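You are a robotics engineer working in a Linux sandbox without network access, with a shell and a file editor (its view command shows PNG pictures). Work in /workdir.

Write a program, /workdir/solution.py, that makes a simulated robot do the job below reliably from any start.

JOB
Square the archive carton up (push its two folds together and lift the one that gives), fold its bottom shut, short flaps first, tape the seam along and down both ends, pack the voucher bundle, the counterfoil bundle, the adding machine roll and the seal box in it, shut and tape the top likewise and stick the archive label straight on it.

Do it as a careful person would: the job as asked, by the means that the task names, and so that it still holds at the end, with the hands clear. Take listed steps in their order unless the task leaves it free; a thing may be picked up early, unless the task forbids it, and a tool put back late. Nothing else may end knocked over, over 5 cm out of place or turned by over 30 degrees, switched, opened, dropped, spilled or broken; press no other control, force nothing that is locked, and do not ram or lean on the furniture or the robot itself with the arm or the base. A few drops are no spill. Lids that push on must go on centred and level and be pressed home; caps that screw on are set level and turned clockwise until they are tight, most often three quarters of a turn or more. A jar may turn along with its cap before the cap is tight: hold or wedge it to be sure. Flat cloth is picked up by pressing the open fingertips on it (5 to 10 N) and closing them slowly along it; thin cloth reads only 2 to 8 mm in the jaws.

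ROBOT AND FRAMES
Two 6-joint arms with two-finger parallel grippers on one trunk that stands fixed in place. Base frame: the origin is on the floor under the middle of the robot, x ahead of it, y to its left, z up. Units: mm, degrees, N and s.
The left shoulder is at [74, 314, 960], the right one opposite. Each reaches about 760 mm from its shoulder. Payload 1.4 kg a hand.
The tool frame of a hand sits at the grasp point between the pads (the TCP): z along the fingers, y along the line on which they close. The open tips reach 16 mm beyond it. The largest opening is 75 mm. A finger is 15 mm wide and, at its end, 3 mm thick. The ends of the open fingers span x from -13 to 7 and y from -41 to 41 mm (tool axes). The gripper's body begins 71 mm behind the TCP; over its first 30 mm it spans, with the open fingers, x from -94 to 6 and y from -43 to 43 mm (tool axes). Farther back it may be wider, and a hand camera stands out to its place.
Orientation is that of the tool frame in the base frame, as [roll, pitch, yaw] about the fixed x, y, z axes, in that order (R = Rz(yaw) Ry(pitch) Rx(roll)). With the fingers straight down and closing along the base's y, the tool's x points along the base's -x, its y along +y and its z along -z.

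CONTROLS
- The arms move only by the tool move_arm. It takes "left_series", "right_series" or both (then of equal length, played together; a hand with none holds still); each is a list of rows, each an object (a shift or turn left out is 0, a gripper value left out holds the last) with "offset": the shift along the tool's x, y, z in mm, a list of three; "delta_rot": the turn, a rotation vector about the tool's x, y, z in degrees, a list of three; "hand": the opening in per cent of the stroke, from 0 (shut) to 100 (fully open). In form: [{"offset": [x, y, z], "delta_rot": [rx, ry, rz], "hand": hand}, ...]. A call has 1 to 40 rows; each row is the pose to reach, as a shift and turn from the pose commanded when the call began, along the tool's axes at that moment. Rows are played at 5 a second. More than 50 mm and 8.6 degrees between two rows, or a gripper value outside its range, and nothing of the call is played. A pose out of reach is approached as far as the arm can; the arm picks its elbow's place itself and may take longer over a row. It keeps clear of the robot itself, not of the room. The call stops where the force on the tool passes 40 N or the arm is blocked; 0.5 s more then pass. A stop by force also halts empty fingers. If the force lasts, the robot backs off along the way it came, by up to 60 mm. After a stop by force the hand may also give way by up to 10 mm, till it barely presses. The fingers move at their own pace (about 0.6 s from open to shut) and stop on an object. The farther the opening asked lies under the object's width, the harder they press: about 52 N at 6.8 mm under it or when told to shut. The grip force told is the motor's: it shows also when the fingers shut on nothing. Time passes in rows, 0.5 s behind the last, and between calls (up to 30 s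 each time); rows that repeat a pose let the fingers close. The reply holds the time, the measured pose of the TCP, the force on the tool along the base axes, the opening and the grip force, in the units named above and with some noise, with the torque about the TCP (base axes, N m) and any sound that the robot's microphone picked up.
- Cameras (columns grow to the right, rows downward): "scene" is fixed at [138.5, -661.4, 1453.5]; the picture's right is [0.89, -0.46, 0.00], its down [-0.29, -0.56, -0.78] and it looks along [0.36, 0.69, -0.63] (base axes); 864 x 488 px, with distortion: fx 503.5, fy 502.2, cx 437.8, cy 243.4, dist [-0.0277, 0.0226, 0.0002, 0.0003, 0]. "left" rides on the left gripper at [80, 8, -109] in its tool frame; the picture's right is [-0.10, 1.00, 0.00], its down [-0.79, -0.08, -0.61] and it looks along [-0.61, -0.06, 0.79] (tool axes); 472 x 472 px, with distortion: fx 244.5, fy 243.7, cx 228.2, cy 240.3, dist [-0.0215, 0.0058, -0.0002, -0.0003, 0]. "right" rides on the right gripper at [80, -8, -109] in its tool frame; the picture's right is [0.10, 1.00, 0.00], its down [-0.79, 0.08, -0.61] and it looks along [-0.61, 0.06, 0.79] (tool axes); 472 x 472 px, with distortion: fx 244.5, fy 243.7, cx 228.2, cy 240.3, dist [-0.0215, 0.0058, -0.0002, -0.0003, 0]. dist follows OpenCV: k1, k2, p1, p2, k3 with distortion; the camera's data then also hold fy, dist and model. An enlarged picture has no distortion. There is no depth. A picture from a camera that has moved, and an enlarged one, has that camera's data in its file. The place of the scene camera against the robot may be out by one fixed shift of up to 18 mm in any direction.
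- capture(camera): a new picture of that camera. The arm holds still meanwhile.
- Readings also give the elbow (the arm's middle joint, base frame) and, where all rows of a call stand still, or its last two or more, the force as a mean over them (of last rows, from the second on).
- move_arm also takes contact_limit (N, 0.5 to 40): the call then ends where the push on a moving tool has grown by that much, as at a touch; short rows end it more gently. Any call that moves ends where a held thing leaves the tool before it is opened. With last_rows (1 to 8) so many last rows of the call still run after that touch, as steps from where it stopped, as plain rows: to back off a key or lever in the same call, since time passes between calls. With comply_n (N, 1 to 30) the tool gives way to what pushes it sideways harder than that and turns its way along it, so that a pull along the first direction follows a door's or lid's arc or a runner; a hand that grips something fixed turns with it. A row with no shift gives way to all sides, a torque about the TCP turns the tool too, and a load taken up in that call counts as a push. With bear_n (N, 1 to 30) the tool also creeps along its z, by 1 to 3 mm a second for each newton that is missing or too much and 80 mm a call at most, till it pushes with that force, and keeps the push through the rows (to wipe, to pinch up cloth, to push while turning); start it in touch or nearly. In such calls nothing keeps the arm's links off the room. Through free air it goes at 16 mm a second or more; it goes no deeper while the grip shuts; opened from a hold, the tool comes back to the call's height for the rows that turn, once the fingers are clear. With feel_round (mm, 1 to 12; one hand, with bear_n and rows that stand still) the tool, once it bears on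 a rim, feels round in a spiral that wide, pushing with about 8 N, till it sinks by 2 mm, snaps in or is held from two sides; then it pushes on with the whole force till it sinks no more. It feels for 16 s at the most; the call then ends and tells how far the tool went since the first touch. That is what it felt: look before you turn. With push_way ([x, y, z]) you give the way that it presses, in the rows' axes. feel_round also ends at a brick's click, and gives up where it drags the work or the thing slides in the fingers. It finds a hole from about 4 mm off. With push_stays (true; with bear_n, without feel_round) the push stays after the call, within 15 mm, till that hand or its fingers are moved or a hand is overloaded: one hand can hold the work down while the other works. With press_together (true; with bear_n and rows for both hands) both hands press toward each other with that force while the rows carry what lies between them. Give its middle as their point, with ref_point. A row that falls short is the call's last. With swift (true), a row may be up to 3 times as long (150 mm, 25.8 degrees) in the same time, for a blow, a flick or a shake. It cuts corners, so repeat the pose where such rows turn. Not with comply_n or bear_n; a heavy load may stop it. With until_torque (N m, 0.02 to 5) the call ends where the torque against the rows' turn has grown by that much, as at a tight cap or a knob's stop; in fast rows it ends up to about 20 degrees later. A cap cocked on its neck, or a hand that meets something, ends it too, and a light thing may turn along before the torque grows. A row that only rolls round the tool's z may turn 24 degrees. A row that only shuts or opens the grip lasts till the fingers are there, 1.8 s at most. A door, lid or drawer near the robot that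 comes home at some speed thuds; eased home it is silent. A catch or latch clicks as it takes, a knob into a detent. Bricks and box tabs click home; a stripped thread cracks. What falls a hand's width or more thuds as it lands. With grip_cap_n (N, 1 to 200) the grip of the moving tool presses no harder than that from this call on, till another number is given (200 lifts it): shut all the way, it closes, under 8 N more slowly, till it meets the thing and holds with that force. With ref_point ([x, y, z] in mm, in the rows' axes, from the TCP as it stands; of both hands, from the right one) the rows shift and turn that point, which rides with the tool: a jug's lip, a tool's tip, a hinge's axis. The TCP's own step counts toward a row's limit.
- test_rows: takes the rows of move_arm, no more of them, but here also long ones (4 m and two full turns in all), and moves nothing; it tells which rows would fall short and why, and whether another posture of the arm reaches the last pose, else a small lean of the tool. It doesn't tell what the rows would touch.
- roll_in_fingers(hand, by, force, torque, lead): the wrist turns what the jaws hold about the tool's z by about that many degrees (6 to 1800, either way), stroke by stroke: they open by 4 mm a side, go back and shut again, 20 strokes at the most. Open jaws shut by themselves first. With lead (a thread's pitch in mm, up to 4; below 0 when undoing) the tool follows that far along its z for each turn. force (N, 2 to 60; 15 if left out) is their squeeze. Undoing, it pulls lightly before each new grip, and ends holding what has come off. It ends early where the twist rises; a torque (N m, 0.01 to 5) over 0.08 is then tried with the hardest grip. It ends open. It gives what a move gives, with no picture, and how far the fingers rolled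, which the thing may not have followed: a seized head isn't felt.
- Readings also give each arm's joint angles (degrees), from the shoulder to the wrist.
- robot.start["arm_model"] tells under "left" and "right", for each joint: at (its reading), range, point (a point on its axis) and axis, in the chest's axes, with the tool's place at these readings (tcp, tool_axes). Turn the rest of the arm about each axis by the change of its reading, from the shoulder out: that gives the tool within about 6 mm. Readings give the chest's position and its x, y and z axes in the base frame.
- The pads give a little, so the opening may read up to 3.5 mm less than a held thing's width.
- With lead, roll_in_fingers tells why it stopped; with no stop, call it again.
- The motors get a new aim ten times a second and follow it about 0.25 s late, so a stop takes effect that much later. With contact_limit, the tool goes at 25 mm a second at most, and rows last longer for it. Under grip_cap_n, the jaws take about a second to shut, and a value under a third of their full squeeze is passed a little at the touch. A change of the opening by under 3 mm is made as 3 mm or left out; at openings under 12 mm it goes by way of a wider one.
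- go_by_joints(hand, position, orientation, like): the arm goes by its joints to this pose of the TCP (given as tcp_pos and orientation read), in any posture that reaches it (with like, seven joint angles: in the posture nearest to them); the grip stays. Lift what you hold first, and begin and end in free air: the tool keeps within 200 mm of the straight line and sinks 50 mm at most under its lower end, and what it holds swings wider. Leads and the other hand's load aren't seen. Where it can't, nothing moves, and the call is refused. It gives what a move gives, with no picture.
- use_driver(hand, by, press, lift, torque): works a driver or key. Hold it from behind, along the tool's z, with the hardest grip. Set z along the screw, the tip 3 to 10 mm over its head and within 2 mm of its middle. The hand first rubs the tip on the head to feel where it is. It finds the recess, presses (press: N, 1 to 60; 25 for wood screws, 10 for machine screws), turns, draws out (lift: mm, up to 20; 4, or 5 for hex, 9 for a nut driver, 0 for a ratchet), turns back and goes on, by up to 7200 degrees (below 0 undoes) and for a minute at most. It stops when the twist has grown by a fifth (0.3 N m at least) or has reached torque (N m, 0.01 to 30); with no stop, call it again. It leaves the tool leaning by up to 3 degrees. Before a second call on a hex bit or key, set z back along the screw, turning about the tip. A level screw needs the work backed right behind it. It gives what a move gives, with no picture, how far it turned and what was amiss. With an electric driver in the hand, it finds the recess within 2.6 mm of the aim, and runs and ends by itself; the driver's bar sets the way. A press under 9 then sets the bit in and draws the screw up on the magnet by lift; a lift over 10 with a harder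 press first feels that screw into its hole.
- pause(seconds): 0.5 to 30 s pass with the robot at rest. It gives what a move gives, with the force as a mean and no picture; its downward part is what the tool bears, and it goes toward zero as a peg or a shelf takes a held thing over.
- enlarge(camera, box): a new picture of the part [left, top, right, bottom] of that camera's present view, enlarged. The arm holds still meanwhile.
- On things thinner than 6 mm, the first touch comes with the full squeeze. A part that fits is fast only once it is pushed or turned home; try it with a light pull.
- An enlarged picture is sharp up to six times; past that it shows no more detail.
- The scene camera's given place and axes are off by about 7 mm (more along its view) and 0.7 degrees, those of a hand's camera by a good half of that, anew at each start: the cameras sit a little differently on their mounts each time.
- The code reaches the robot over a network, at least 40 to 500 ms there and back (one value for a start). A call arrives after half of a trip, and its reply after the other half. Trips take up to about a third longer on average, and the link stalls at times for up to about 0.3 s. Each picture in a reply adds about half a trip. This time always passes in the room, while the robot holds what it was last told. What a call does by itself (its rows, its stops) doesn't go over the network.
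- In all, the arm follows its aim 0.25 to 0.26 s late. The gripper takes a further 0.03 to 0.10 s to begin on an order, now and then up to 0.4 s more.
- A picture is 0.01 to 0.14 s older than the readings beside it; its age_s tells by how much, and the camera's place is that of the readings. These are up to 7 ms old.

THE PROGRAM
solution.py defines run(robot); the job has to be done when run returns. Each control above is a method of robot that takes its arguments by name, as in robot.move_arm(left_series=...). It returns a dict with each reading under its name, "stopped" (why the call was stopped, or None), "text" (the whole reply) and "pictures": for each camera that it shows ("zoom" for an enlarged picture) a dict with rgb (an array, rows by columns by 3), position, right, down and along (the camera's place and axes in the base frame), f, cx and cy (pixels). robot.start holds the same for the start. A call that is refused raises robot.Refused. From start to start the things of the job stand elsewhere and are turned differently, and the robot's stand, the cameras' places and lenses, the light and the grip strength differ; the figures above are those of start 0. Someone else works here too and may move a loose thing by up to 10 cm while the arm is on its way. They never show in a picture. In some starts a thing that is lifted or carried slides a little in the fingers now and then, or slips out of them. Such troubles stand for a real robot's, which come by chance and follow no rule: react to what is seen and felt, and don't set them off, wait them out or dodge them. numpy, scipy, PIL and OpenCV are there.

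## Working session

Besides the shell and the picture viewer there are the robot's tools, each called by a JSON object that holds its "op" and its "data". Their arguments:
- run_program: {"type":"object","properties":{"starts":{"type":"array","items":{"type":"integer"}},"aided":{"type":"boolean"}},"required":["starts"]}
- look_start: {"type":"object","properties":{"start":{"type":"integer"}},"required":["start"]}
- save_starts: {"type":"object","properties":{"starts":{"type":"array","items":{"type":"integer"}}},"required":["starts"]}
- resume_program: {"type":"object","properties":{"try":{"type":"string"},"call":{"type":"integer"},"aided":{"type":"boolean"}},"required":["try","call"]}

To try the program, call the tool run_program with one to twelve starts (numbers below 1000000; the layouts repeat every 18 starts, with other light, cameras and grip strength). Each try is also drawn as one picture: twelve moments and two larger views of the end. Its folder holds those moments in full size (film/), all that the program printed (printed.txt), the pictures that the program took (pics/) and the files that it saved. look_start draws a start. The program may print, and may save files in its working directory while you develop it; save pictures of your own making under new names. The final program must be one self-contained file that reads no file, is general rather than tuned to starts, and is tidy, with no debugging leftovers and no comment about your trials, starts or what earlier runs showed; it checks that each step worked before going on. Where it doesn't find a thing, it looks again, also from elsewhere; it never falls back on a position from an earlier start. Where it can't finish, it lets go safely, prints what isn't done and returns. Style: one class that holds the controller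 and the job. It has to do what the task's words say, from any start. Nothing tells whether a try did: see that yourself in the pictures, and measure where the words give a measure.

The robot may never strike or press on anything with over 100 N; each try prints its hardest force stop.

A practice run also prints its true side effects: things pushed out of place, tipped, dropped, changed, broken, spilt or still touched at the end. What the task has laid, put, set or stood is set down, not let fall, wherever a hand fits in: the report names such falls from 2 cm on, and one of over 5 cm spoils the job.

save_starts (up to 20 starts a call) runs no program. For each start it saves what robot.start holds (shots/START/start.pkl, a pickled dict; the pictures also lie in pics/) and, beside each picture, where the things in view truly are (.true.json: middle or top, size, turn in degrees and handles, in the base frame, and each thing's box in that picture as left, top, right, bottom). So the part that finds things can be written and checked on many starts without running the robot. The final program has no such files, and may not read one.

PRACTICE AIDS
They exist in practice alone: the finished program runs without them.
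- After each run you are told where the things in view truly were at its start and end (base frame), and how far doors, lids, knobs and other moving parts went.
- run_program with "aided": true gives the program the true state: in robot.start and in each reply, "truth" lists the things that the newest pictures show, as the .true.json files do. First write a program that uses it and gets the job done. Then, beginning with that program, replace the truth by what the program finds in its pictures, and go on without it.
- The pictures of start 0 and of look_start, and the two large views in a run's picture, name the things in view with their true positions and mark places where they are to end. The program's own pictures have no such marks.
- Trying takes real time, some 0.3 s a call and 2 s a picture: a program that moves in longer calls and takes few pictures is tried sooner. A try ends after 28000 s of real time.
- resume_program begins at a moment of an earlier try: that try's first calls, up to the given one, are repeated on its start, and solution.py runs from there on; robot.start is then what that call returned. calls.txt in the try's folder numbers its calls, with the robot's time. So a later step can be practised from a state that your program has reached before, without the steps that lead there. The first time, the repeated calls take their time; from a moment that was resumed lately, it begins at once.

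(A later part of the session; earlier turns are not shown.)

View /workdir/sheet.png

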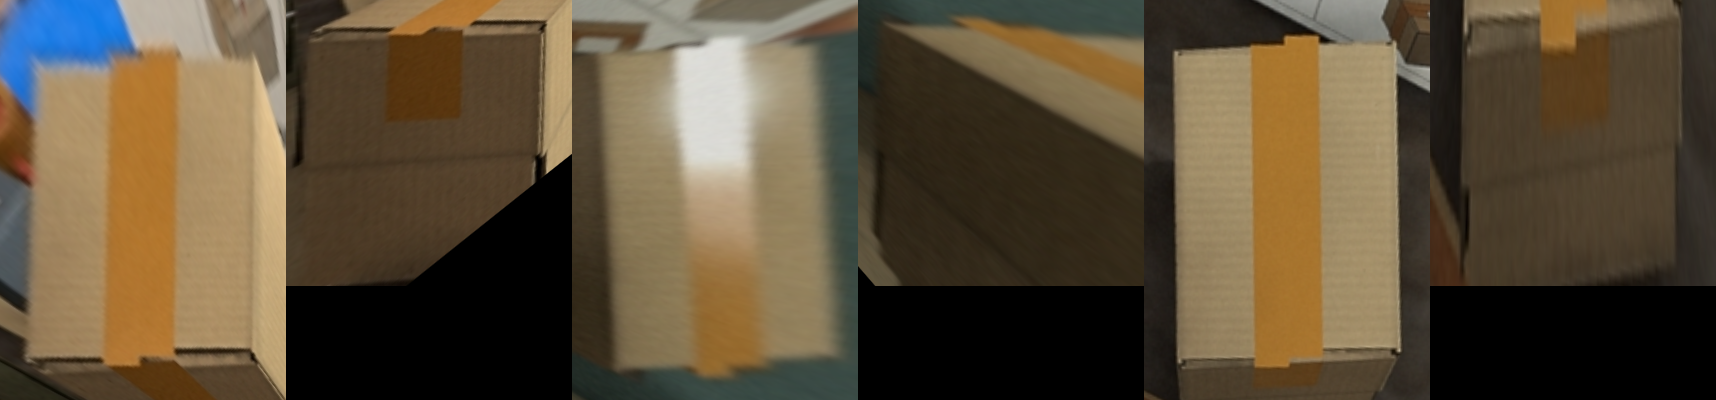

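```bash
cd /workdir; ls; wc -l src/*.py
```

```text
all_scenes.png
dev
pics
runs
sheet.png
shots
solution.py
src
start0
  182 src/a_head.py
   88 src/a_shapes.py
  404 src/b_motion.py
  112 src/c_calibration.py
  142 src/d_sight.py
  155 src/e_erect.py
  127 src/f_fold.py
  149 src/g_tape.py
    3 src/z_tail.py
 1362 total
```

```bash
cd /workdir; cat src/a_head.py src/a_shapes.py
```

```text
"""Erect, pack, tape and label the archive carton with two soft arms.

Units are mm, degrees and N. A pose is a 4 x 4 matrix in the base frame. The carton's frame
is level and lies at its middle, with y along its length.
"""
import itertools
from types import SimpleNamespace

import cv2
import numpy as np
from scipy.ndimage import map_coordinates
from scipy.spatial.distance import cdist
from scipy.spatial.transform import Rotation

HANDS = ('left', 'right')
SIDE = {'left': 1, 'right': -1}
OTHER = {'left': 'right', 'right': 'left'}
SHUT = dict.fromkeys(HANDS, 0)
FREE = dict.fromkeys(HANDS, (0, 0, 0))
TIP = (0, 0, 14)

# Arm: degrees per N m that the servos give and that the links bend unseen by the readings; the gears' play.
GIVE = np.degrees(1 / np.array([80, 80, 80, 12, 10.5, 10]))
FLEX = np.array([0, .055, .05, .3, .5, 0])
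PLAY = np.array([0, 0, 0, .18, .14, 0])
POSTURES = ([0, 40, 90, 0, 90, 0], [0, 40, 90, 0, 90, 90], [0, 40, 90, 0, 90, -90],
            [0, 60, 60, -40, 30, 0], [0, 60, 60, -40, 150, 0])
PARKED = np.array([-15., 10, 100, 65, 90, 0])
# Postures from which either arm sees the desk.
SURVEY = ([41, -14, 87, 79, 117, 90], [-42, 39, 85, 84, 28, 90], [-53, 19, 109, 81, 27, 58],
          [64, -18, 131, 76, 154, -42], [-7, 9, 148, -65, 55, -53], [-54, -23, 104, 68, 26, -90],
          [-20, 20, 103, 79, 35, -111], [5, 20, 95, 62, 90, 0])
# Balls (x, y, z, radius) that fill a finger and the gripper's body, in the tool frame.
FINGER = np.array([[2, 0, 11, 4], [0, 0, -2, 7], [-2, 0, -18, 9], [-20, 0, -16, 7], [-4, 0, -38, 11],
                   [-26, 0, -38, 11], [-46, 0, -38, 9], [-70, 0, -54, 11]], float)
PALM = np.array([[x, y, -77, 17] for x in (-77, -43, -9) for y in (-28, 0, 28)]
                + [[-44, 0, z, 30] for z in (-110, -140, -170)] + [[-44, y, -108, 12] for y in (-38, 38)]
                + [[84, 0, -116, 20], [55, 0, -116, 10], [30, 0, -118, 10], [5, 0, -120, 10]], float)

DESK, BOARD = 750, 762
# Heights of the carton's middle: lying, standing on its open flaps, and standing on its shut bottom.
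LYING, ON_FLAPS, UPRIGHT = DESK + 77, DESK + 121.3, DESK + 47.3
LID = 47.3
# Colours as parts of the leaflet's white.
WHITE, TAN, RED = (1.15, 1.19, 1.24), (.86, .74, .57), (.9, .31, .28)
GOODS = {'voucher bundle': ((112, 50, 28), (1.08, .78, .45)), 'counterfoil bundle': ((96, 44, 24), (.72, .86, 1.02)),
         'adding machine roll': ((53, 53, 38), WHITE), 'seal box': ((70, 40, 30), (.48, .77, .55))}


def vec(*values):
    return np.array(values, float)


def unit(v):
    v = np.asarray(v, float)
    return v / np.linalg.norm(v, axis=-1, keepdims=True)


def cross(a, b):
    return vec(a[1] * b[2] - a[2] * b[1], a[2] * b[0] - a[0] * b[2], a[0] * b[1] - a[1] * b[0])


def sin(degrees):
    return np.sin(np.radians(degrees))


def cos(degrees):
    return np.cos(np.radians(degrees))


def rot(x=0., y=0., z=0.):
    """The rotation matrix of a rotation vector."""
    return cv2.Rodrigues(np.radians(vec(x, y, z)))[0]


def rotvec(matrix):
    v = vec(matrix[2, 1] - matrix[1, 2], matrix[0, 2] - matrix[2, 0], matrix[1, 0] - matrix[0, 1]) / 2
    sine, cosine = np.linalg.norm(v), (np.trace(matrix) - 1) / 2
    if cosine < -.99:
        return Rotation.from_matrix(matrix).as_rotvec(degrees=True)
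    return np.degrees(v * (np.arctan2(sine, cosine) / sine if sine > 1e-12 else 1))


def pose(rotation, position=(0, 0, 0), point=None):
    """The pose with this rotation whose own point (else its origin) lies at position."""
    result = np.eye(4)
    result[:3, :3], result[:3, 3] = rotation, position
    if point is not None:
        result[:3, 3] -= rotation @ vec(*point)
    return result


def frame(x=0., y=0., z=0., yaw=0.):
    return pose(rot(z=yaw), (x, y, z))


def nudge(six):
    return pose(rot(*six[:3]), six[3:6])


def inverse(p):
    return pose(p[:3, :3].T, -p[:3, 3] @ p[:3, :3])


def apply(p, points):
    return np.asarray(points, float) @ p[:3, :3].T + p[:3, 3]


def yaw_of(p):
    return np.degrees(np.arctan2(p[1, 0], p[0, 0]))


def shifted(p, x=0., y=0., z=0.):
    return frame(x, y, z) @ p


def backed(p, distance):
    """A tool pose drawn back along its fingers."""
    return p @ frame(z=-distance)


def turned(p, vector):
    """A pose turned about its own origin by a rotation vector in base axes."""
    return pose(rot(*vector) @ p[:3, :3], p[:3, 3])


def blend(a, b, t):
    turn = rot(*rotvec(a[:3, :3].T @ b[:3, :3]) * t)
    return pose(a[:3, :3] @ turn, a[:3, 3] * (1 - t) + b[:3, 3] * t)


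def apart(a, b):
    """The distance and the angle between two poses."""
    return vec(np.linalg.norm(a[:3, 3] - b[:3, 3]), np.linalg.norm(rotvec(a[:3, :3].T @ b[:3, :3])))


def facing(z, x):
    """The rotation with this z axis whose x axis is as near to x as can be."""
    z, x = unit(z), vec(*x)
    x = unit(x - z * (x @ z))
    return np.c_[x, cross(z, x), z]


def leaning(heading, lean, roll=0.):
    """Fingers that point down and, by the angle lean, toward heading; unrolled, the camera is below."""
    return rot(z=heading) @ rot(y=-lean) @ np.diag([-1., 1, -1]) @ rot(z=roll)


def both(function):
    return {hand: function(hand) for hand in HANDS}


def project(shot, points):
    """The pixels at which a picture shows points."""
    local = (np.asarray(points, float) - shot.pose[:3, 3]) @ shot.pose[:3, :3]
    depth = np.maximum(local[..., 2], 1e-3)
    x, y = np.clip(local[..., 0] / depth, -3, 3), np.clip(local[..., 1] / depth, -3, 3)
    k1, k2, p1, p2 = shot.dist[:4]
    r = x * x + y * y
    gain = 1 + k1 * r + k2 * r * r
    return np.stack([shot.lens[0, 2] + shot.lens[0, 0] * (x * gain + 2 * p1 * x * y + p2 * (r + 2 * x * x)),
                     shot.lens[1, 2] + shot.lens[1, 1] * (y * gain + p1 * (r + 2 * y * y) + 2 * p2 * x * y)], -1)


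def rectify(shot, image, plane, size, step):
    """An image of a picture as it looks on the xy plane of a pose, at step mm a pixel."""
    u, v = np.meshgrid(np.arange(0, size[0], step), np.arange(0, size[1], step))
    pixels = project(shot, apply(plane, np.stack([u, v, 0 * u], -1))).astype(np.float32)
    return cv2.remap(image, pixels[..., 0], pixels[..., 1], cv2.INTER_LINEAR)


def least_squares(errors, x, prior, sigma, scale, rounds):
    """Robust Gauss-Newton fit of errors(x), drawn toward a prior; also the errors that are left."""
    x, sigma = np.array(x, float), np.asarray(sigma, float)
    for _ in range(rounds):
        error = errors(x)
        slope = np.array([(errors(x + step) - error) / 1e-3 for step in 1e-3 * np.eye(len(x))])
        weighted = slope / (1 + (error / scale) ** 2)
        x -= np.linalg.solve(weighted @ slope.T + np.diag(sigma ** -2.), weighted @ error + (x - prior) / sigma ** 2)
    return x, errors(x)




def slab(x, y, z):
    """A level rectangle over these ranges of x and y."""
    return vec((x[0], y[0], z), (x[1], y[0], z), (x[1], y[1], z), (x[0], y[1], z))


def disc(x, y, z, radius):
    angles = np.arange(0, 360, 22.5)
    return np.c_[x + radius * cos(angles), y + radius * sin(angles), 0 * angles + z]


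def prism(top, height, colour):
    """The faces of a solid, each with its colour; only the top's is known."""
    bottom = top - (0, 0, height)
    return [(top, colour)] + [(vec(top[i - 1], top[i], bottom[i], bottom[i - 1]), None) for i in range(len(top))]


def good_shape(size, colour):
    x, y, z = size
    return prism(disc(0, 0, z, x / 2) if x == y else slab((-x / 2, x / 2), (-y / 2, y / 2), z), z, colour)


def tube_shape(top=(0, 0), bottom=(0, 0), shear=0.):
    """The carton about its middle, with its (short, long) flaps folded by so many degrees at either end."""
    faces = []
    for yaw, half_width, out, hinge, kind in ((0, 110, 76.5, 45, 1), (90, 75, 112, 42, 0),
                                              (180, 110, 76.5, 45, 1), (270, 75, 112, 42, 0)):
        high, low = (hinge + 76 * (end[kind] == 0) for end in (top, bottom))
        parts = [vec((out, -half_width - 1, -low), (out, half_width + 1, -low),
                     (out, half_width + 1, high), (out, -half_width - 1, high))]
        for up, angle in ((1, top[kind]), (-1, bottom[kind])):
            root, edge = vec(out - 1.5 * sin(angle), 0, up * (hinge + 2 * sin(angle))), vec(0, half_width - 2, 0)
            tip = root + 75 * vec(-sin(angle), 0, up * cos(angle))
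            parts += [vec(root - edge, root + edge, tip + edge, tip - edge)] * (angle > 0)
        faces += [(part @ rot(z=yaw).T, TAN) for part in parts]
    return [(face + np.outer(face[:, 0], (0, sin(shear), 0)), colour) for face, colour in faces]


def placed(shape, p):
    return [(apply(p, face), colour) for face, colour in shape]


def corners(shape):
    return np.vstack([face for face, _ in shape])


def lying(shape):
    """A shape laid down with its top toward the robot."""
    return placed(shape, pose(rot(y=-90)))


# The leaflet leans back, about here, behind the place of work.
LEAFLET = pose(facing((-cos(31), 0, sin(31)), (0, -1, 0)), (735, -80, 883))
LEAFLET_SHAPE = [(slab((-210, 210), (-151, 151), 0), (1, 1, 1))]
FLAT_SHAPE = [(slab(x, y, z), TAN) for x, y, z in (
    ((-45, 45), (-260, -40), 12), ((-121, -45), (-258, -42), 12), ((45, 121), (-258, -42), 12),
    ((-42, 42), (-40, 110), 9), ((-118, -42), (-38, 108), 9), ((42, 118), (-38, 108), 9),
    ((-121, 121), (-108, 108), 2), ((-118, 118), (-258, -112), 3))]
LABEL_SHAPE = [(slab((-57, 57), (-38, 38), 0), WHITE)]
GUN_SHAPE = [(disc(-105.5, 58.5, 24, 36.5), RED), (disc(-105.5, 58.5, 23.5, 54), None),
             *prism(slab((-291, -170), (21, 41), 14), 30, RED)]
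GUN_BALLS = vec((0, 0, -12, 16), (0, 0, 12, 16), (-12, 24, 0, 14), (-105, 57, 0, 54), (-240, 32, 0, 22),
                (-280, 32, 0, 25), (-50, 20, 0, 26))
GUN_GRASP = pose(facing((0, 0, -1), (1, 0, 0)), (-193, 32, 4))
FINGER_EDGES = np.vstack([np.linspace(vec(*a) * (1, side, 1), vec(*b) * (1, side, 1), 40) for side in (1, -1)
                          for a, b in (((7, 3, 15), (7, 20, -60)), ((-2, 3, 14), (-57, 12, -40)))])


def samples(shape, eye, spacing):
    """Points that the eye sees on the shape's edges, with their directions, and on its faces, with their colours."""
    edges, spots = [], []
    for face, colour in shape:
        for a, b in zip(face, np.roll(face, 1, axis=0)):
            count = max(1, round(np.linalg.norm(b - a) / spacing))
            edges += [[*a + (b - a) * (i + .5) / count, *unit(b - a)] for i in range(count)]
        if colour is not None:
            spots += [[*face.mean(0) + part * (corner - face.mean(0)), *colour]
                      for corner in face[::len(face) // 4] for part in (.45, .8)]
    points = np.array(edges + spots)
    seen, sights = np.ones(len(points), bool), points[:, :3] - eye
    for face, _ in shape:
        normal = unit(cross(face[1] - face[0], face[2] - face[1]))
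        depth = (face[0] - eye) @ normal / (sights @ normal + 1e-9)
        inward = unit(np.cross(normal, np.roll(face, -1, axis=0) - face))
        inside = ((eye + sights * depth[:, None]) @ inward.T - (face * inward).sum(1)).min(1) > 0
        seen &= ~(inside & ((1 - depth) * abs(sights @ normal) > 1.8))
    return points[:len(edges)][seen[:len(edges)]], points[len(edges):][seen[len(edges):]]
```

```bash
cd /workdir; cat src/b_motion.py
```

```text
class CartonJob:
    """The controller of both arms, their eyes and the job. A step that goes wrong raises RuntimeError."""

    def __init__(self, robot):
        self.robot = robot
        self.arms = both(lambda hand: self.read_model(robot.start, hand))
        self.scene = SimpleNamespace(mount=np.eye(4), shot=None)
        self.obstacles, self.white = {}, {}
        self.heard = ''
        self.places = {}
        self.note(robot.start)
        for hand in HANDS:
            self.adopt(hand)
        self.scene.shot = self.read_picture('scene', robot.start['pictures']['scene'])

    # ------------------------------------------------------------------ the arms' model

    @staticmethod
    def read_model(start, hand):
        model, joints, chest = start['arm_model'][hand], [0, 1, 3, 4, 5, 6], vec(*start['chest position'])
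        u, _, vt = np.linalg.svd(np.array(model['tool_axes']).T)
        return SimpleNamespace(
            zero=np.array(model['at'])[joints], limits=np.array(model['range'])[joints].T,
            points=np.array(model['point'])[joints] + chest, axes=unit(np.array(model['axis'])[joints]),
            tool=pose(u @ vt, model['tcp'] + chest), offsets=np.zeros(6), base=np.zeros(3), flex=1.,
            mount=np.eye(4), weight=0., weight_at=np.zeros(3), contact=vec(0, 0, 12), load=np.zeros((0, 4)))

    def links(self, hand, q):
        """How each link has moved from the model's posture."""
        arm, link, links = self.arms[hand], np.eye(4), []
        for axis, point, angle in zip(arm.axes, arm.points, q - arm.zero):
            link = link @ pose(rot(*axis * angle), point, point)
            links.append(link)
        return links

    def read_pose(self, hand, q):
        """The tool's pose as the robot reads it at these joint angles."""
        return self.links(hand, q)[-1] @ self.arms[hand].tool

    def sag(self, hand, q):
        """The angles by which the links bend under their own weight."""
        arm, links = self.arms[hand], self.links(hand, q)
        centres = np.vstack([(arm.points[1:4] + arm.points[2:5]) / 2, arm.points[5],
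                             arm.points[5] + 50 * arm.tool[:3, 2]])
        torque, moment, mass = np.zeros(6), np.zeros(3), 0
        for i, link_mass in ((5, .7), (4, .4), (3, .45), (2, 1.), (1, 1.5)):
            moment, mass = moment + link_mass * apply(links[i], centres[i - 1]), mass + link_mass
            lever = (moment - mass * apply(links[i], arm.points[i])) / 1000
            torque[i] = cross(lever, (0, 0, -9.81)) @ (links[i][:3, :3] @ arm.axes[i])
        return FLEX * torque + PLAY * np.tanh(torque / .1)

    def bend(self, hand, q):
        return self.arms[hand].offsets + self.arms[hand].flex * self.sag(hand, q)

    def true_pose(self, hand, q):
        return shifted(self.read_pose(hand, q + self.bend(hand, q)), *self.arms[hand].base)

    def jacobian(self, hand, q, point=(0, 0, 0)):
        """The tool's pose, and how a point of it shifts (m) and turns for a radian of each joint."""
        arm, links = self.arms[hand], self.links(hand, q)
        tool = links[-1] @ arm.tool
        place, columns = apply(tool, point), []
        for link, axis, on_axis in zip(links, arm.axes, arm.points):
            axis = link[:3, :3] @ axis
            columns.append([*cross(axis, place - apply(link, on_axis)) / 1000, *axis])
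        return tool, np.array(columns).T

    def inverse_kinematics(self, hand, target, q, rounds=30):
        """The joint angles near q for a true pose, and by how much they miss it; the turn yields before the place."""
        arm = self.arms[hand]
        low, high = arm.limits + vec([3], [-3])
        q = np.clip(q, low, high)
        for i in range(rounds):
            if i < 2 or i % 3 == 0:
                bend = self.bend(hand, q)
            tool, slope = self.jacobian(hand, q + bend)
            slope *= vec(1000, 1000, 1000, 35, 35, 35)[:, None]
            shift, turn = target[:3, 3] - arm.base - tool[:3, 3], rotvec(target[:3, :3] @ tool[:3, :3].T)
            error, step = np.r_[shift, 35 * np.radians(turn)], np.zeros(6)
            for _ in range(2):
                slope[:, (q <= low) & (step < 0) | (q >= high) & (step > 0)] = 0
                damping = 20 + 30 * np.linalg.norm(error)
                step = np.degrees(np.linalg.solve(slope.T @ slope + damping * np.eye(6), slope.T @ error))
            if abs(step).max() < .01:
                break
            q = np.clip(q + step * min(1, 25 / abs(step).max()), low, high)
        return q, vec(np.linalg.norm(shift), np.linalg.norm(turn))

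    def posture(self, hand, target):
        """The best joint angles for a pose, and by how much they miss it."""
        arm = self.arms[hand]
        reach = target[:3, 3] - arm.points[0]
        heading = vec(-SIDE[hand] * np.degrees(np.arctan2(reach[1], reach[0])), 0, 0, 0, 0, 0)
        found = []
        for seed in (arm.goal_q, *(heading + p for p in POSTURES)):
            found.append(self.inverse_kinematics(hand, target, seed))
            if found[-1][1].sum() < 1:
                break
        return min(found, key=lambda item: item[1].sum())

    def strain(self, hand, way, room=6, opening=None, others=None):
        """How badly the hand would follow these poses: 0 if it reaches all of them with room to spare."""
        q, worst = self.posture(hand, way[0])[0], 0
        for target in way:
            q, miss = self.inverse_kinematics(hand, target, q)
            worst = max(worst, miss.sum() + max(0, room - self.clearance(self.balls(hand, q, opening), others)))
        return worst

    @staticmethod
    def best(options, cost, enough=1.):
        """The first option whose cost is small enough, else the one that costs least."""
        tried = []
        for option in options:
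            tried.append((cost(option), len(tried), option))
            if tried[-1][0] <= enough:
                break
        return min(tried)[2]

    def balls(self, hand, q, opening=None):
        """Balls that fill the arm and what it holds; those of the two fingers come first."""
        arm = self.arms[hand]
        links = self.links(hand, q + arm.offsets)
        opening = arm.opening if opening is None else opening
        spread = np.outer(opening / 2 + .6 * FINGER[:, 3], (0, 1, 0, 0))
        tool = np.vstack([FINGER + spread, FINGER - spread, PALM, arm.load])
        tool[:, :3] = apply(links[-1] @ arm.tool, tool[:, :3])
        _, shoulder, elbow, wrist, knuckle, _ = map(apply, links, arm.points)
        housing = elbow + 50 * cross(unit(wrist - elbow), links[2][:3, :3] @ arm.axes[2])
        balls = np.vstack([tool, [*knuckle, 40], [*knuckle - 40 * links[4][:3, :3] @ arm.axes[4], 38],
                           np.c_[np.linspace(housing, wrist, 6), [74, 72, 60, 50, 44, 42]],
                           np.c_[np.linspace(shoulder, elbow, 5), [48, 48, 46, 52, 70]]])
        return balls + (*arm.base, 0)

    def add_obstacle(self, name, p, points):
        """Keep clear of the box, square to the pose p, that holds these points of its frame."""
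        low, high = np.min(points, axis=0), np.max(points, axis=0)
        self.obstacles[name] = (p @ frame(*(low + high) / 2), (high - low) / 2)

    def clearance(self, balls, others=None):
        """The least room between these balls and the obstacles or other balls."""
        room = 999
        for centre, half in self.obstacles.values():
            outside = abs((balls[:, :3] - centre[:3, 3]) @ centre[:3, :3]) - half
            distance = np.linalg.norm(np.maximum(outside, 0), axis=1) + np.minimum(outside.max(1), 0)
            room = min(room, (distance - balls[:, 3]).min())
        if others is not None:
            room = min(room, (cdist(balls[:, :3], others[:, :3]) - balls[:, 3:] - others[:, 3]).min())
        return room

    # ------------------------------------------------------------------ motion

    def call(self, control, **arguments):
        reply = getattr(self.robot, control)(**arguments)
        self.note(reply)
        return reply

    def note(self, reply):
        self.heard += ''.join(line for line in reply['text'].split('\n') if line.startswith('heard'))
        for hand, arm in self.arms.items():
            if hand + '_tcp_pos' in reply:
                arm.q = np.array(reply[hand + '_joint angles'])[[0, 1, 3, 4, 5, 6]]
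                arm.opening, arm.force = reply[hand + '_opening'], vec(*reply[hand + '_wrist_force'])

    def where(self, hand):
        return self.true_pose(hand, self.arms[hand].q)

    def goal(self, hand):
        return self.true_pose(hand, self.arms[hand].goal_q)

    def adopt(self, hand):
        """Take the measured pose as the commanded one, as the robot does at a stop."""
        arm = self.arms[hand]
        arm.goal_q, arm.command, arm.exact = arm.q.copy(), self.read_pose(hand, arm.q), False
        arm.push, arm.trim, arm.next_trim = np.zeros(3), np.zeros(6), np.zeros(6)

    def anchor(self, hand):
        """In free air, give an absolute command, so that the commanded pose is known exactly."""
        arm = self.arms[hand]
        command = self.command(hand, arm.goal_q, np.zeros(3), np.zeros(6))
        angles = Rotation.from_matrix(command[:3, :3]).as_euler('xyz', degrees=True)
        try:
            self.call('go_by_joints', hand=hand, position=command[:3, 3].tolist(), orientation=angles.tolist(),
                      like=np.insert(arm.goal_q, 2, 0).tolist())
        except self.robot.Refused:
            return
        arm.command, arm.exact = command, True
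        arm.push, arm.trim, arm.next_trim = np.zeros(3), np.zeros(6), np.zeros(6)

    def command(self, hand, q, push, trim):
        """The pose to command so that the soft arm, at q, carries its load and pushes with this force."""
        arm = self.arms[hand]
        torque = push @ self.jacobian(hand, q, arm.contact)[1][:3]
        if arm.weight:
            torque += arm.weight * self.jacobian(hand, q, arm.weight_at)[1][2]
        return self.read_pose(hand, q + GIVE * torque + trim)

    def firm(self, hand, normal=None):
        """With the next move, make up for the arm's lag, except along the normal of what it touches."""
        arm = self.arms[hand]
        lag = arm.goal_q - arm.q
        if normal is not None:
            slope = normal @ self.jacobian(hand, arm.q, arm.contact)[1][:3]
            lag = lag - GIVE * slope * (slope @ lag) / (slope @ (GIVE * slope))
        most = GIVE * (8, 8, 8, 2, 2, 2)
        arm.next_trim = np.clip(arm.trim + .8 * lag, -most, most)

    def plan(self, ways, speed, spin, least):
        """The joint angles of each row along straight lines through the hands' waypoints."""
        count = max(map(len, ways.values()))
        ways = {hand: [self.goal(hand)] + way + way[-1:] * (count - len(way)) for hand, way in ways.items()}
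        rows = {hand: [self.arms[hand].goal_q] for hand in ways}
        for i in range(count):
            length = max((apart(*way[i:i + 2]) * 5 / (speed, spin)).max() for way in ways.values())
            steps = max(least, int(np.ceil(length - 1e-3)))
            for (hand, way), j in itertools.product(ways.items(), range(steps)):
                target = blend(way[i], way[i + 1], (j + 1) / steps)
                q, miss = self.inverse_kinematics(hand, target, rows[hand][-1])
                if (miss > (10, 35)).any():
                    raise RuntimeError(f'the {hand} hand cannot reach {target[:3, 3].round()}')
                rows[hand].append(q)
        return rows

    def move(self, left=None, right=None, speed=200, spin=40, least=1, **options):
        """Move the hands along straight lines through true poses, one or a list of them for each."""
        ways = {hand: way if isinstance(way, list) else [way]
                for hand, way in zip(HANDS, (left, right)) if way is not None}
        self.play(self.plan(ways, speed, spin, least), **options)

    def play(self, rows, push=None, opening=None, hold=0, **options):
        """Play rows of joint angles. A hand's push (N) grows evenly on the way and stays after it."""
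        states = {}
        for hand, angles in rows.items():
            arm = self.arms[hand]
            force = (push or {}).get(hand, arm.push)
            if not np.any(force) and np.any(arm.push):
                arm.next_trim = np.zeros(6)
            states[hand] = np.c_[angles, np.linspace(np.r_[arm.push, arm.trim], np.r_[force, arm.next_trim],
                                                     len(angles))]
        steps = [both(lambda hand: (None, self.arms[hand].command))]
        for i in range(1, len(angles)):
            for parts in itertools.count(1):
                new = [{hand: (state, self.command(hand, *np.split(state, (6, 9))))
                        for hand, state in ((h, s[i - 1] + (s[i] - s[i - 1]) * t) for h, s in states.items())}
                       for t in np.linspace(0, 1, parts + 1)[1:]]
                if parts > 8 or all((apart(a[hand][1], b[hand][1]) < (49, 8.4)).all()
                                    for a, b in zip(steps[-1:] + new, new) for hand in rows):
                    break
            steps += new
        steps = steps[1:] + steps[-1:] * hold
        for chunk in np.array_split(steps, -(-len(steps) // 40)):
            series = {hand + '_series': [self.row(hand, step[hand][1], opening) for step in chunk] for hand in rows}
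            stopped = self.call('move_arm', **series, **options)['stopped']
            if stopped:
                for hand in HANDS:
                    self.adopt(hand)
                raise RuntimeError(stopped)
            for hand in rows:
                arm = self.arms[hand]
                (arm.goal_q, arm.push, arm.trim), arm.command = np.split(chunk[-1][hand][0], (6, 9)), chunk[-1][hand][1]

    def row(self, hand, command, opening):
        change = inverse(self.arms[hand].command) @ command
        row = {'offset': change[:3, 3].tolist(), 'delta_rot': rotvec(change[:3, :3]).tolist()}
        if opening and hand in opening:
            row['hand'] = float(np.clip(opening[hand] / .75, 0, 100))
        return row

    def grip(self, hand, opening, cap=200):
        """Open the fingers to so many mm, or shut them with a force of cap at most."""
        arm = self.arms[hand]
        self.call('move_arm', grip_cap_n=cap, **{hand + '_series': [self.row(hand, arm.command, {hand: opening})]})
        return arm.opening

    def route(self, hand, start, end, opening, others):
        """Postures that lead from start to end, clear of the obstacles and of other balls."""
        arm, ends = self.arms[hand], (start, end)
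        rooms = [self.clearance(self.balls(hand, q, opening), others) for q in ends]

        def clear(way):
            return all(self.clearance(self.balls(hand, q, opening), others)
                       >= min(18, *(room - 1 + abs(q - e).max() / 2 for room, e in zip(rooms, ends)))
                       for a, b in zip(way, way[1:]) for q in np.linspace(a, b, int(abs(b - a).max() / 3) + 2)[1:])

        def detours():
            yield []
            for d in (40, 80, 130, 190):
                up, back = ([self.inverse_kinematics(hand, away(self.true_pose(hand, q)), q)[0] for q in ends]
                            for away in (lambda p: shifted(p, -.2 * d, 0, d), lambda p: backed(p, .6 * d)))
                yield from (up[:1], up[1:], up, [back[0], up[1]], [up[0], back[1]], back)
            random = np.random.default_rng(0)
            for _ in range(300):
                spread = random.uniform(.3, 1.5) * vec(15, 25, 25, 25, 20, 15)
                yield [np.clip(random.normal(q, spread), arm.limits[0] + 3, arm.limits[1] - 3) for q in ends]

        for via in detours():
            if clear([start, *via, end]):
                return np.array([start, *via, end])
        raise RuntimeError(f'the {hand} hand finds no free way')

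    def travel(self, left=None, right=None, opening=None):
        """Go through free air to a pose or a posture for each hand; an idle hand makes room."""
        ends = {hand: end if np.ndim(end) == 1 else self.posture(hand, end)[0]
                for hand, end in zip(HANDS, (left, right)) if end is not None}
        for hand, arm in self.arms.items():
            if hand not in ends and not (arm.push.any() or len(arm.load)) and abs(arm.goal_q - PARKED).max() > 10:
                ends[hand] = PARKED
        widths = both(lambda hand: max(self.arms[hand].opening, (opening or {}).get(hand, 0)))
        now = both(lambda hand: self.arms[hand].goal_q)

        def leg(hands, postures):
            still = self.balls(OTHER[hands[0]], postures[OTHER[hands[0]]]) if len(hands) == 1 else None
            ways = {hand: self.route(hand, postures[hand], ends[hand], widths[hand], still) for hand in hands}
            turns = {hand: np.r_[0, np.cumsum(abs(np.diff(ways[hand], axis=0)).max(1) + 1e-6)] for hand in hands}
            count = int(max(turn[-1] for turn in turns.values()) / 7) + 3
            return {hand: np.array([np.interp(np.linspace(0, turn[-1], count), turn, joint)
                                    for joint in ways[hand].T]).T for hand, turn in turns.items()}

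        legs = [leg(list(ends), now)]
        if len(ends) == 2:
            rooms = [self.room_between(*pair) for pair in zip(*map(legs[0].get, HANDS))]
            if min(rooms) < min(15, rooms[0] - 2, rooms[-1] - 2):
                first = max(HANDS, key=lambda hand: self.room_between(**{**now, hand: ends[hand]}))
                legs = [leg([first], now), leg([OTHER[first]], {**now, first: ends[first]})]
        for rows in legs:
            self.play(rows, opening=opening, push=FREE)
        for hand in ends:
            if not self.arms[hand].exact and self.clearance(self.balls(hand, ends[hand])) > 12:
                self.anchor(hand)

    def room_between(self, left, right):
        a, b = self.balls('left', left), self.balls('right', right)
        return (cdist(a[:, :3], b[:, :3]) - a[:, 3:] - b[:, 3]).min()

    # ------------------------------------------------------------------ pictures

    def read_picture(self, camera, picture):
        u, _, vt = np.linalg.svd(np.c_[picture['right'], picture['down'], picture['along']])
        lens = np.array([[picture['f'], 0, picture['cx']], [0, picture.get('fy', picture['f']), picture['cy']],
                         [0, 0, 1]])
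        shot = SimpleNamespace(camera=camera, rgb=np.ascontiguousarray(picture['rgb']), lens=lens,
                               dist=vec(*picture.get('dist', [0] * 5)), told=pose(u @ vt, picture['position']),
                               q=both(lambda hand: self.arms[hand].q), free=None,
                               opening=both(lambda hand: self.arms[hand].opening))
        if camera != 'scene':
            shot.told = inverse(self.read_pose(camera, shot.q[camera])) @ shot.told
        self.place_picture(shot)
        return shot

    def camera_pose(self, shot):
        if shot.camera == 'scene':
            return shot.told @ self.scene.mount
        return self.true_pose(shot.camera, shot.q[shot.camera]) @ shot.told @ self.arms[shot.camera].mount

    def place_picture(self, shot):
        """Work out the camera's true pose, and which pixels the arms leave free."""
        shot.pose, free = self.camera_pose(shot), np.ones(shot.rgb.shape[:2], np.uint8)
        if shot.camera != 'scene':
            tool = self.true_pose(shot.camera, shot.q[shot.camera])
            finger = np.array([(9, -3, 18), (-5, -3, 18), (9, 6, 18), (-5, 6, 18), (9, -3, -60), (9, 30, -60),
                               (-96, -3, -55), (-96, 24, -55)]) + (0, shot.opening[shot.camera] / 2, 0)
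            body = list(itertools.product((-96, 9), (-53, 53), (-58, -135)))
            for part in (finger, finger * (1, -1, 1), body):
                outline = cv2.convexHull(project(shot, apply(tool, part)).round().astype(np.int32))
                cv2.fillConvexPoly(free, outline, 0)
        for hand in HANDS:
            balls = self.balls(hand, shot.q[hand], shot.opening[hand])
            if hand == shot.camera:
                balls = balls[2 * len(FINGER) + len(PALM):]
            for ball in balls:
                sight = ball[:3] - shot.pose[:3, 3]
                if sight @ shot.pose[:3, 2] > .5 * np.linalg.norm(sight) > .6 * ball[3]:
                    axes = facing(sight, shot.pose[:3, 0] + .01)[:, :2].T * (1.15 * ball[3] + 4)
                    rim = ball[:3] + np.c_[cos(np.arange(0, 360, 30)), sin(np.arange(0, 360, 30))] @ axes
                    cv2.fillConvexPoly(free, np.clip(project(shot, rim), -9000, 9000).round().astype(np.int32), 0)
        shot.free = cv2.erode(free, np.ones((5, 5)), borderValue=0)

    def capture(self, hand):
        return self.read_picture(hand, self.call('capture', camera=hand)['pictures'][hand])

    def enlarge(self, centre, radius):
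        """Pictures of a place by the scene camera: one, or none if it does not see the place."""
        shot = self.scene.shot
        self.place_picture(shot)
        size, pixel = shot.rgb.shape[1::-1], project(shot, centre)
        half = shot.lens[0, 0] * radius / np.linalg.norm(shot.pose[:3, 3] - centre)
        low, high = np.clip([pixel - half, pixel + half], 0, size).astype(int)
        if min(high - low) < max(20, half / 2):
            return []
        reply = self.call('enlarge', camera='scene', box=[*low.tolist(), *high.tolist()])
        return [self.read_picture('scene', reply['pictures']['zoom'])]

    def survey(self):
        """Pictures of the desk from many postures, taken well above anything that stands on it."""
        self.add_obstacle('deck', frame(), ((-150, -500, 600), (150, 500, 890)))
        self.add_obstacle('desk', frame(), ((250, -1000, 600), (1200, 1000, DESK + 100)))
        self.add_obstacle('leaflet', LEAFLET, ((-360, -170, 45), (360, 170, 65)))
        shots = []
        for i, q in enumerate(SURVEY):
            self.travel(vec(*q), vec(*q), SHUT)
            shots += [self.capture(hand) for hand in HANDS]
            if i in (3, 5):
                shots += self.enlarge(vec(740, -70, 880), 300) + self.enlarge(vec(470, -90, 770), 520)
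        return shots
```

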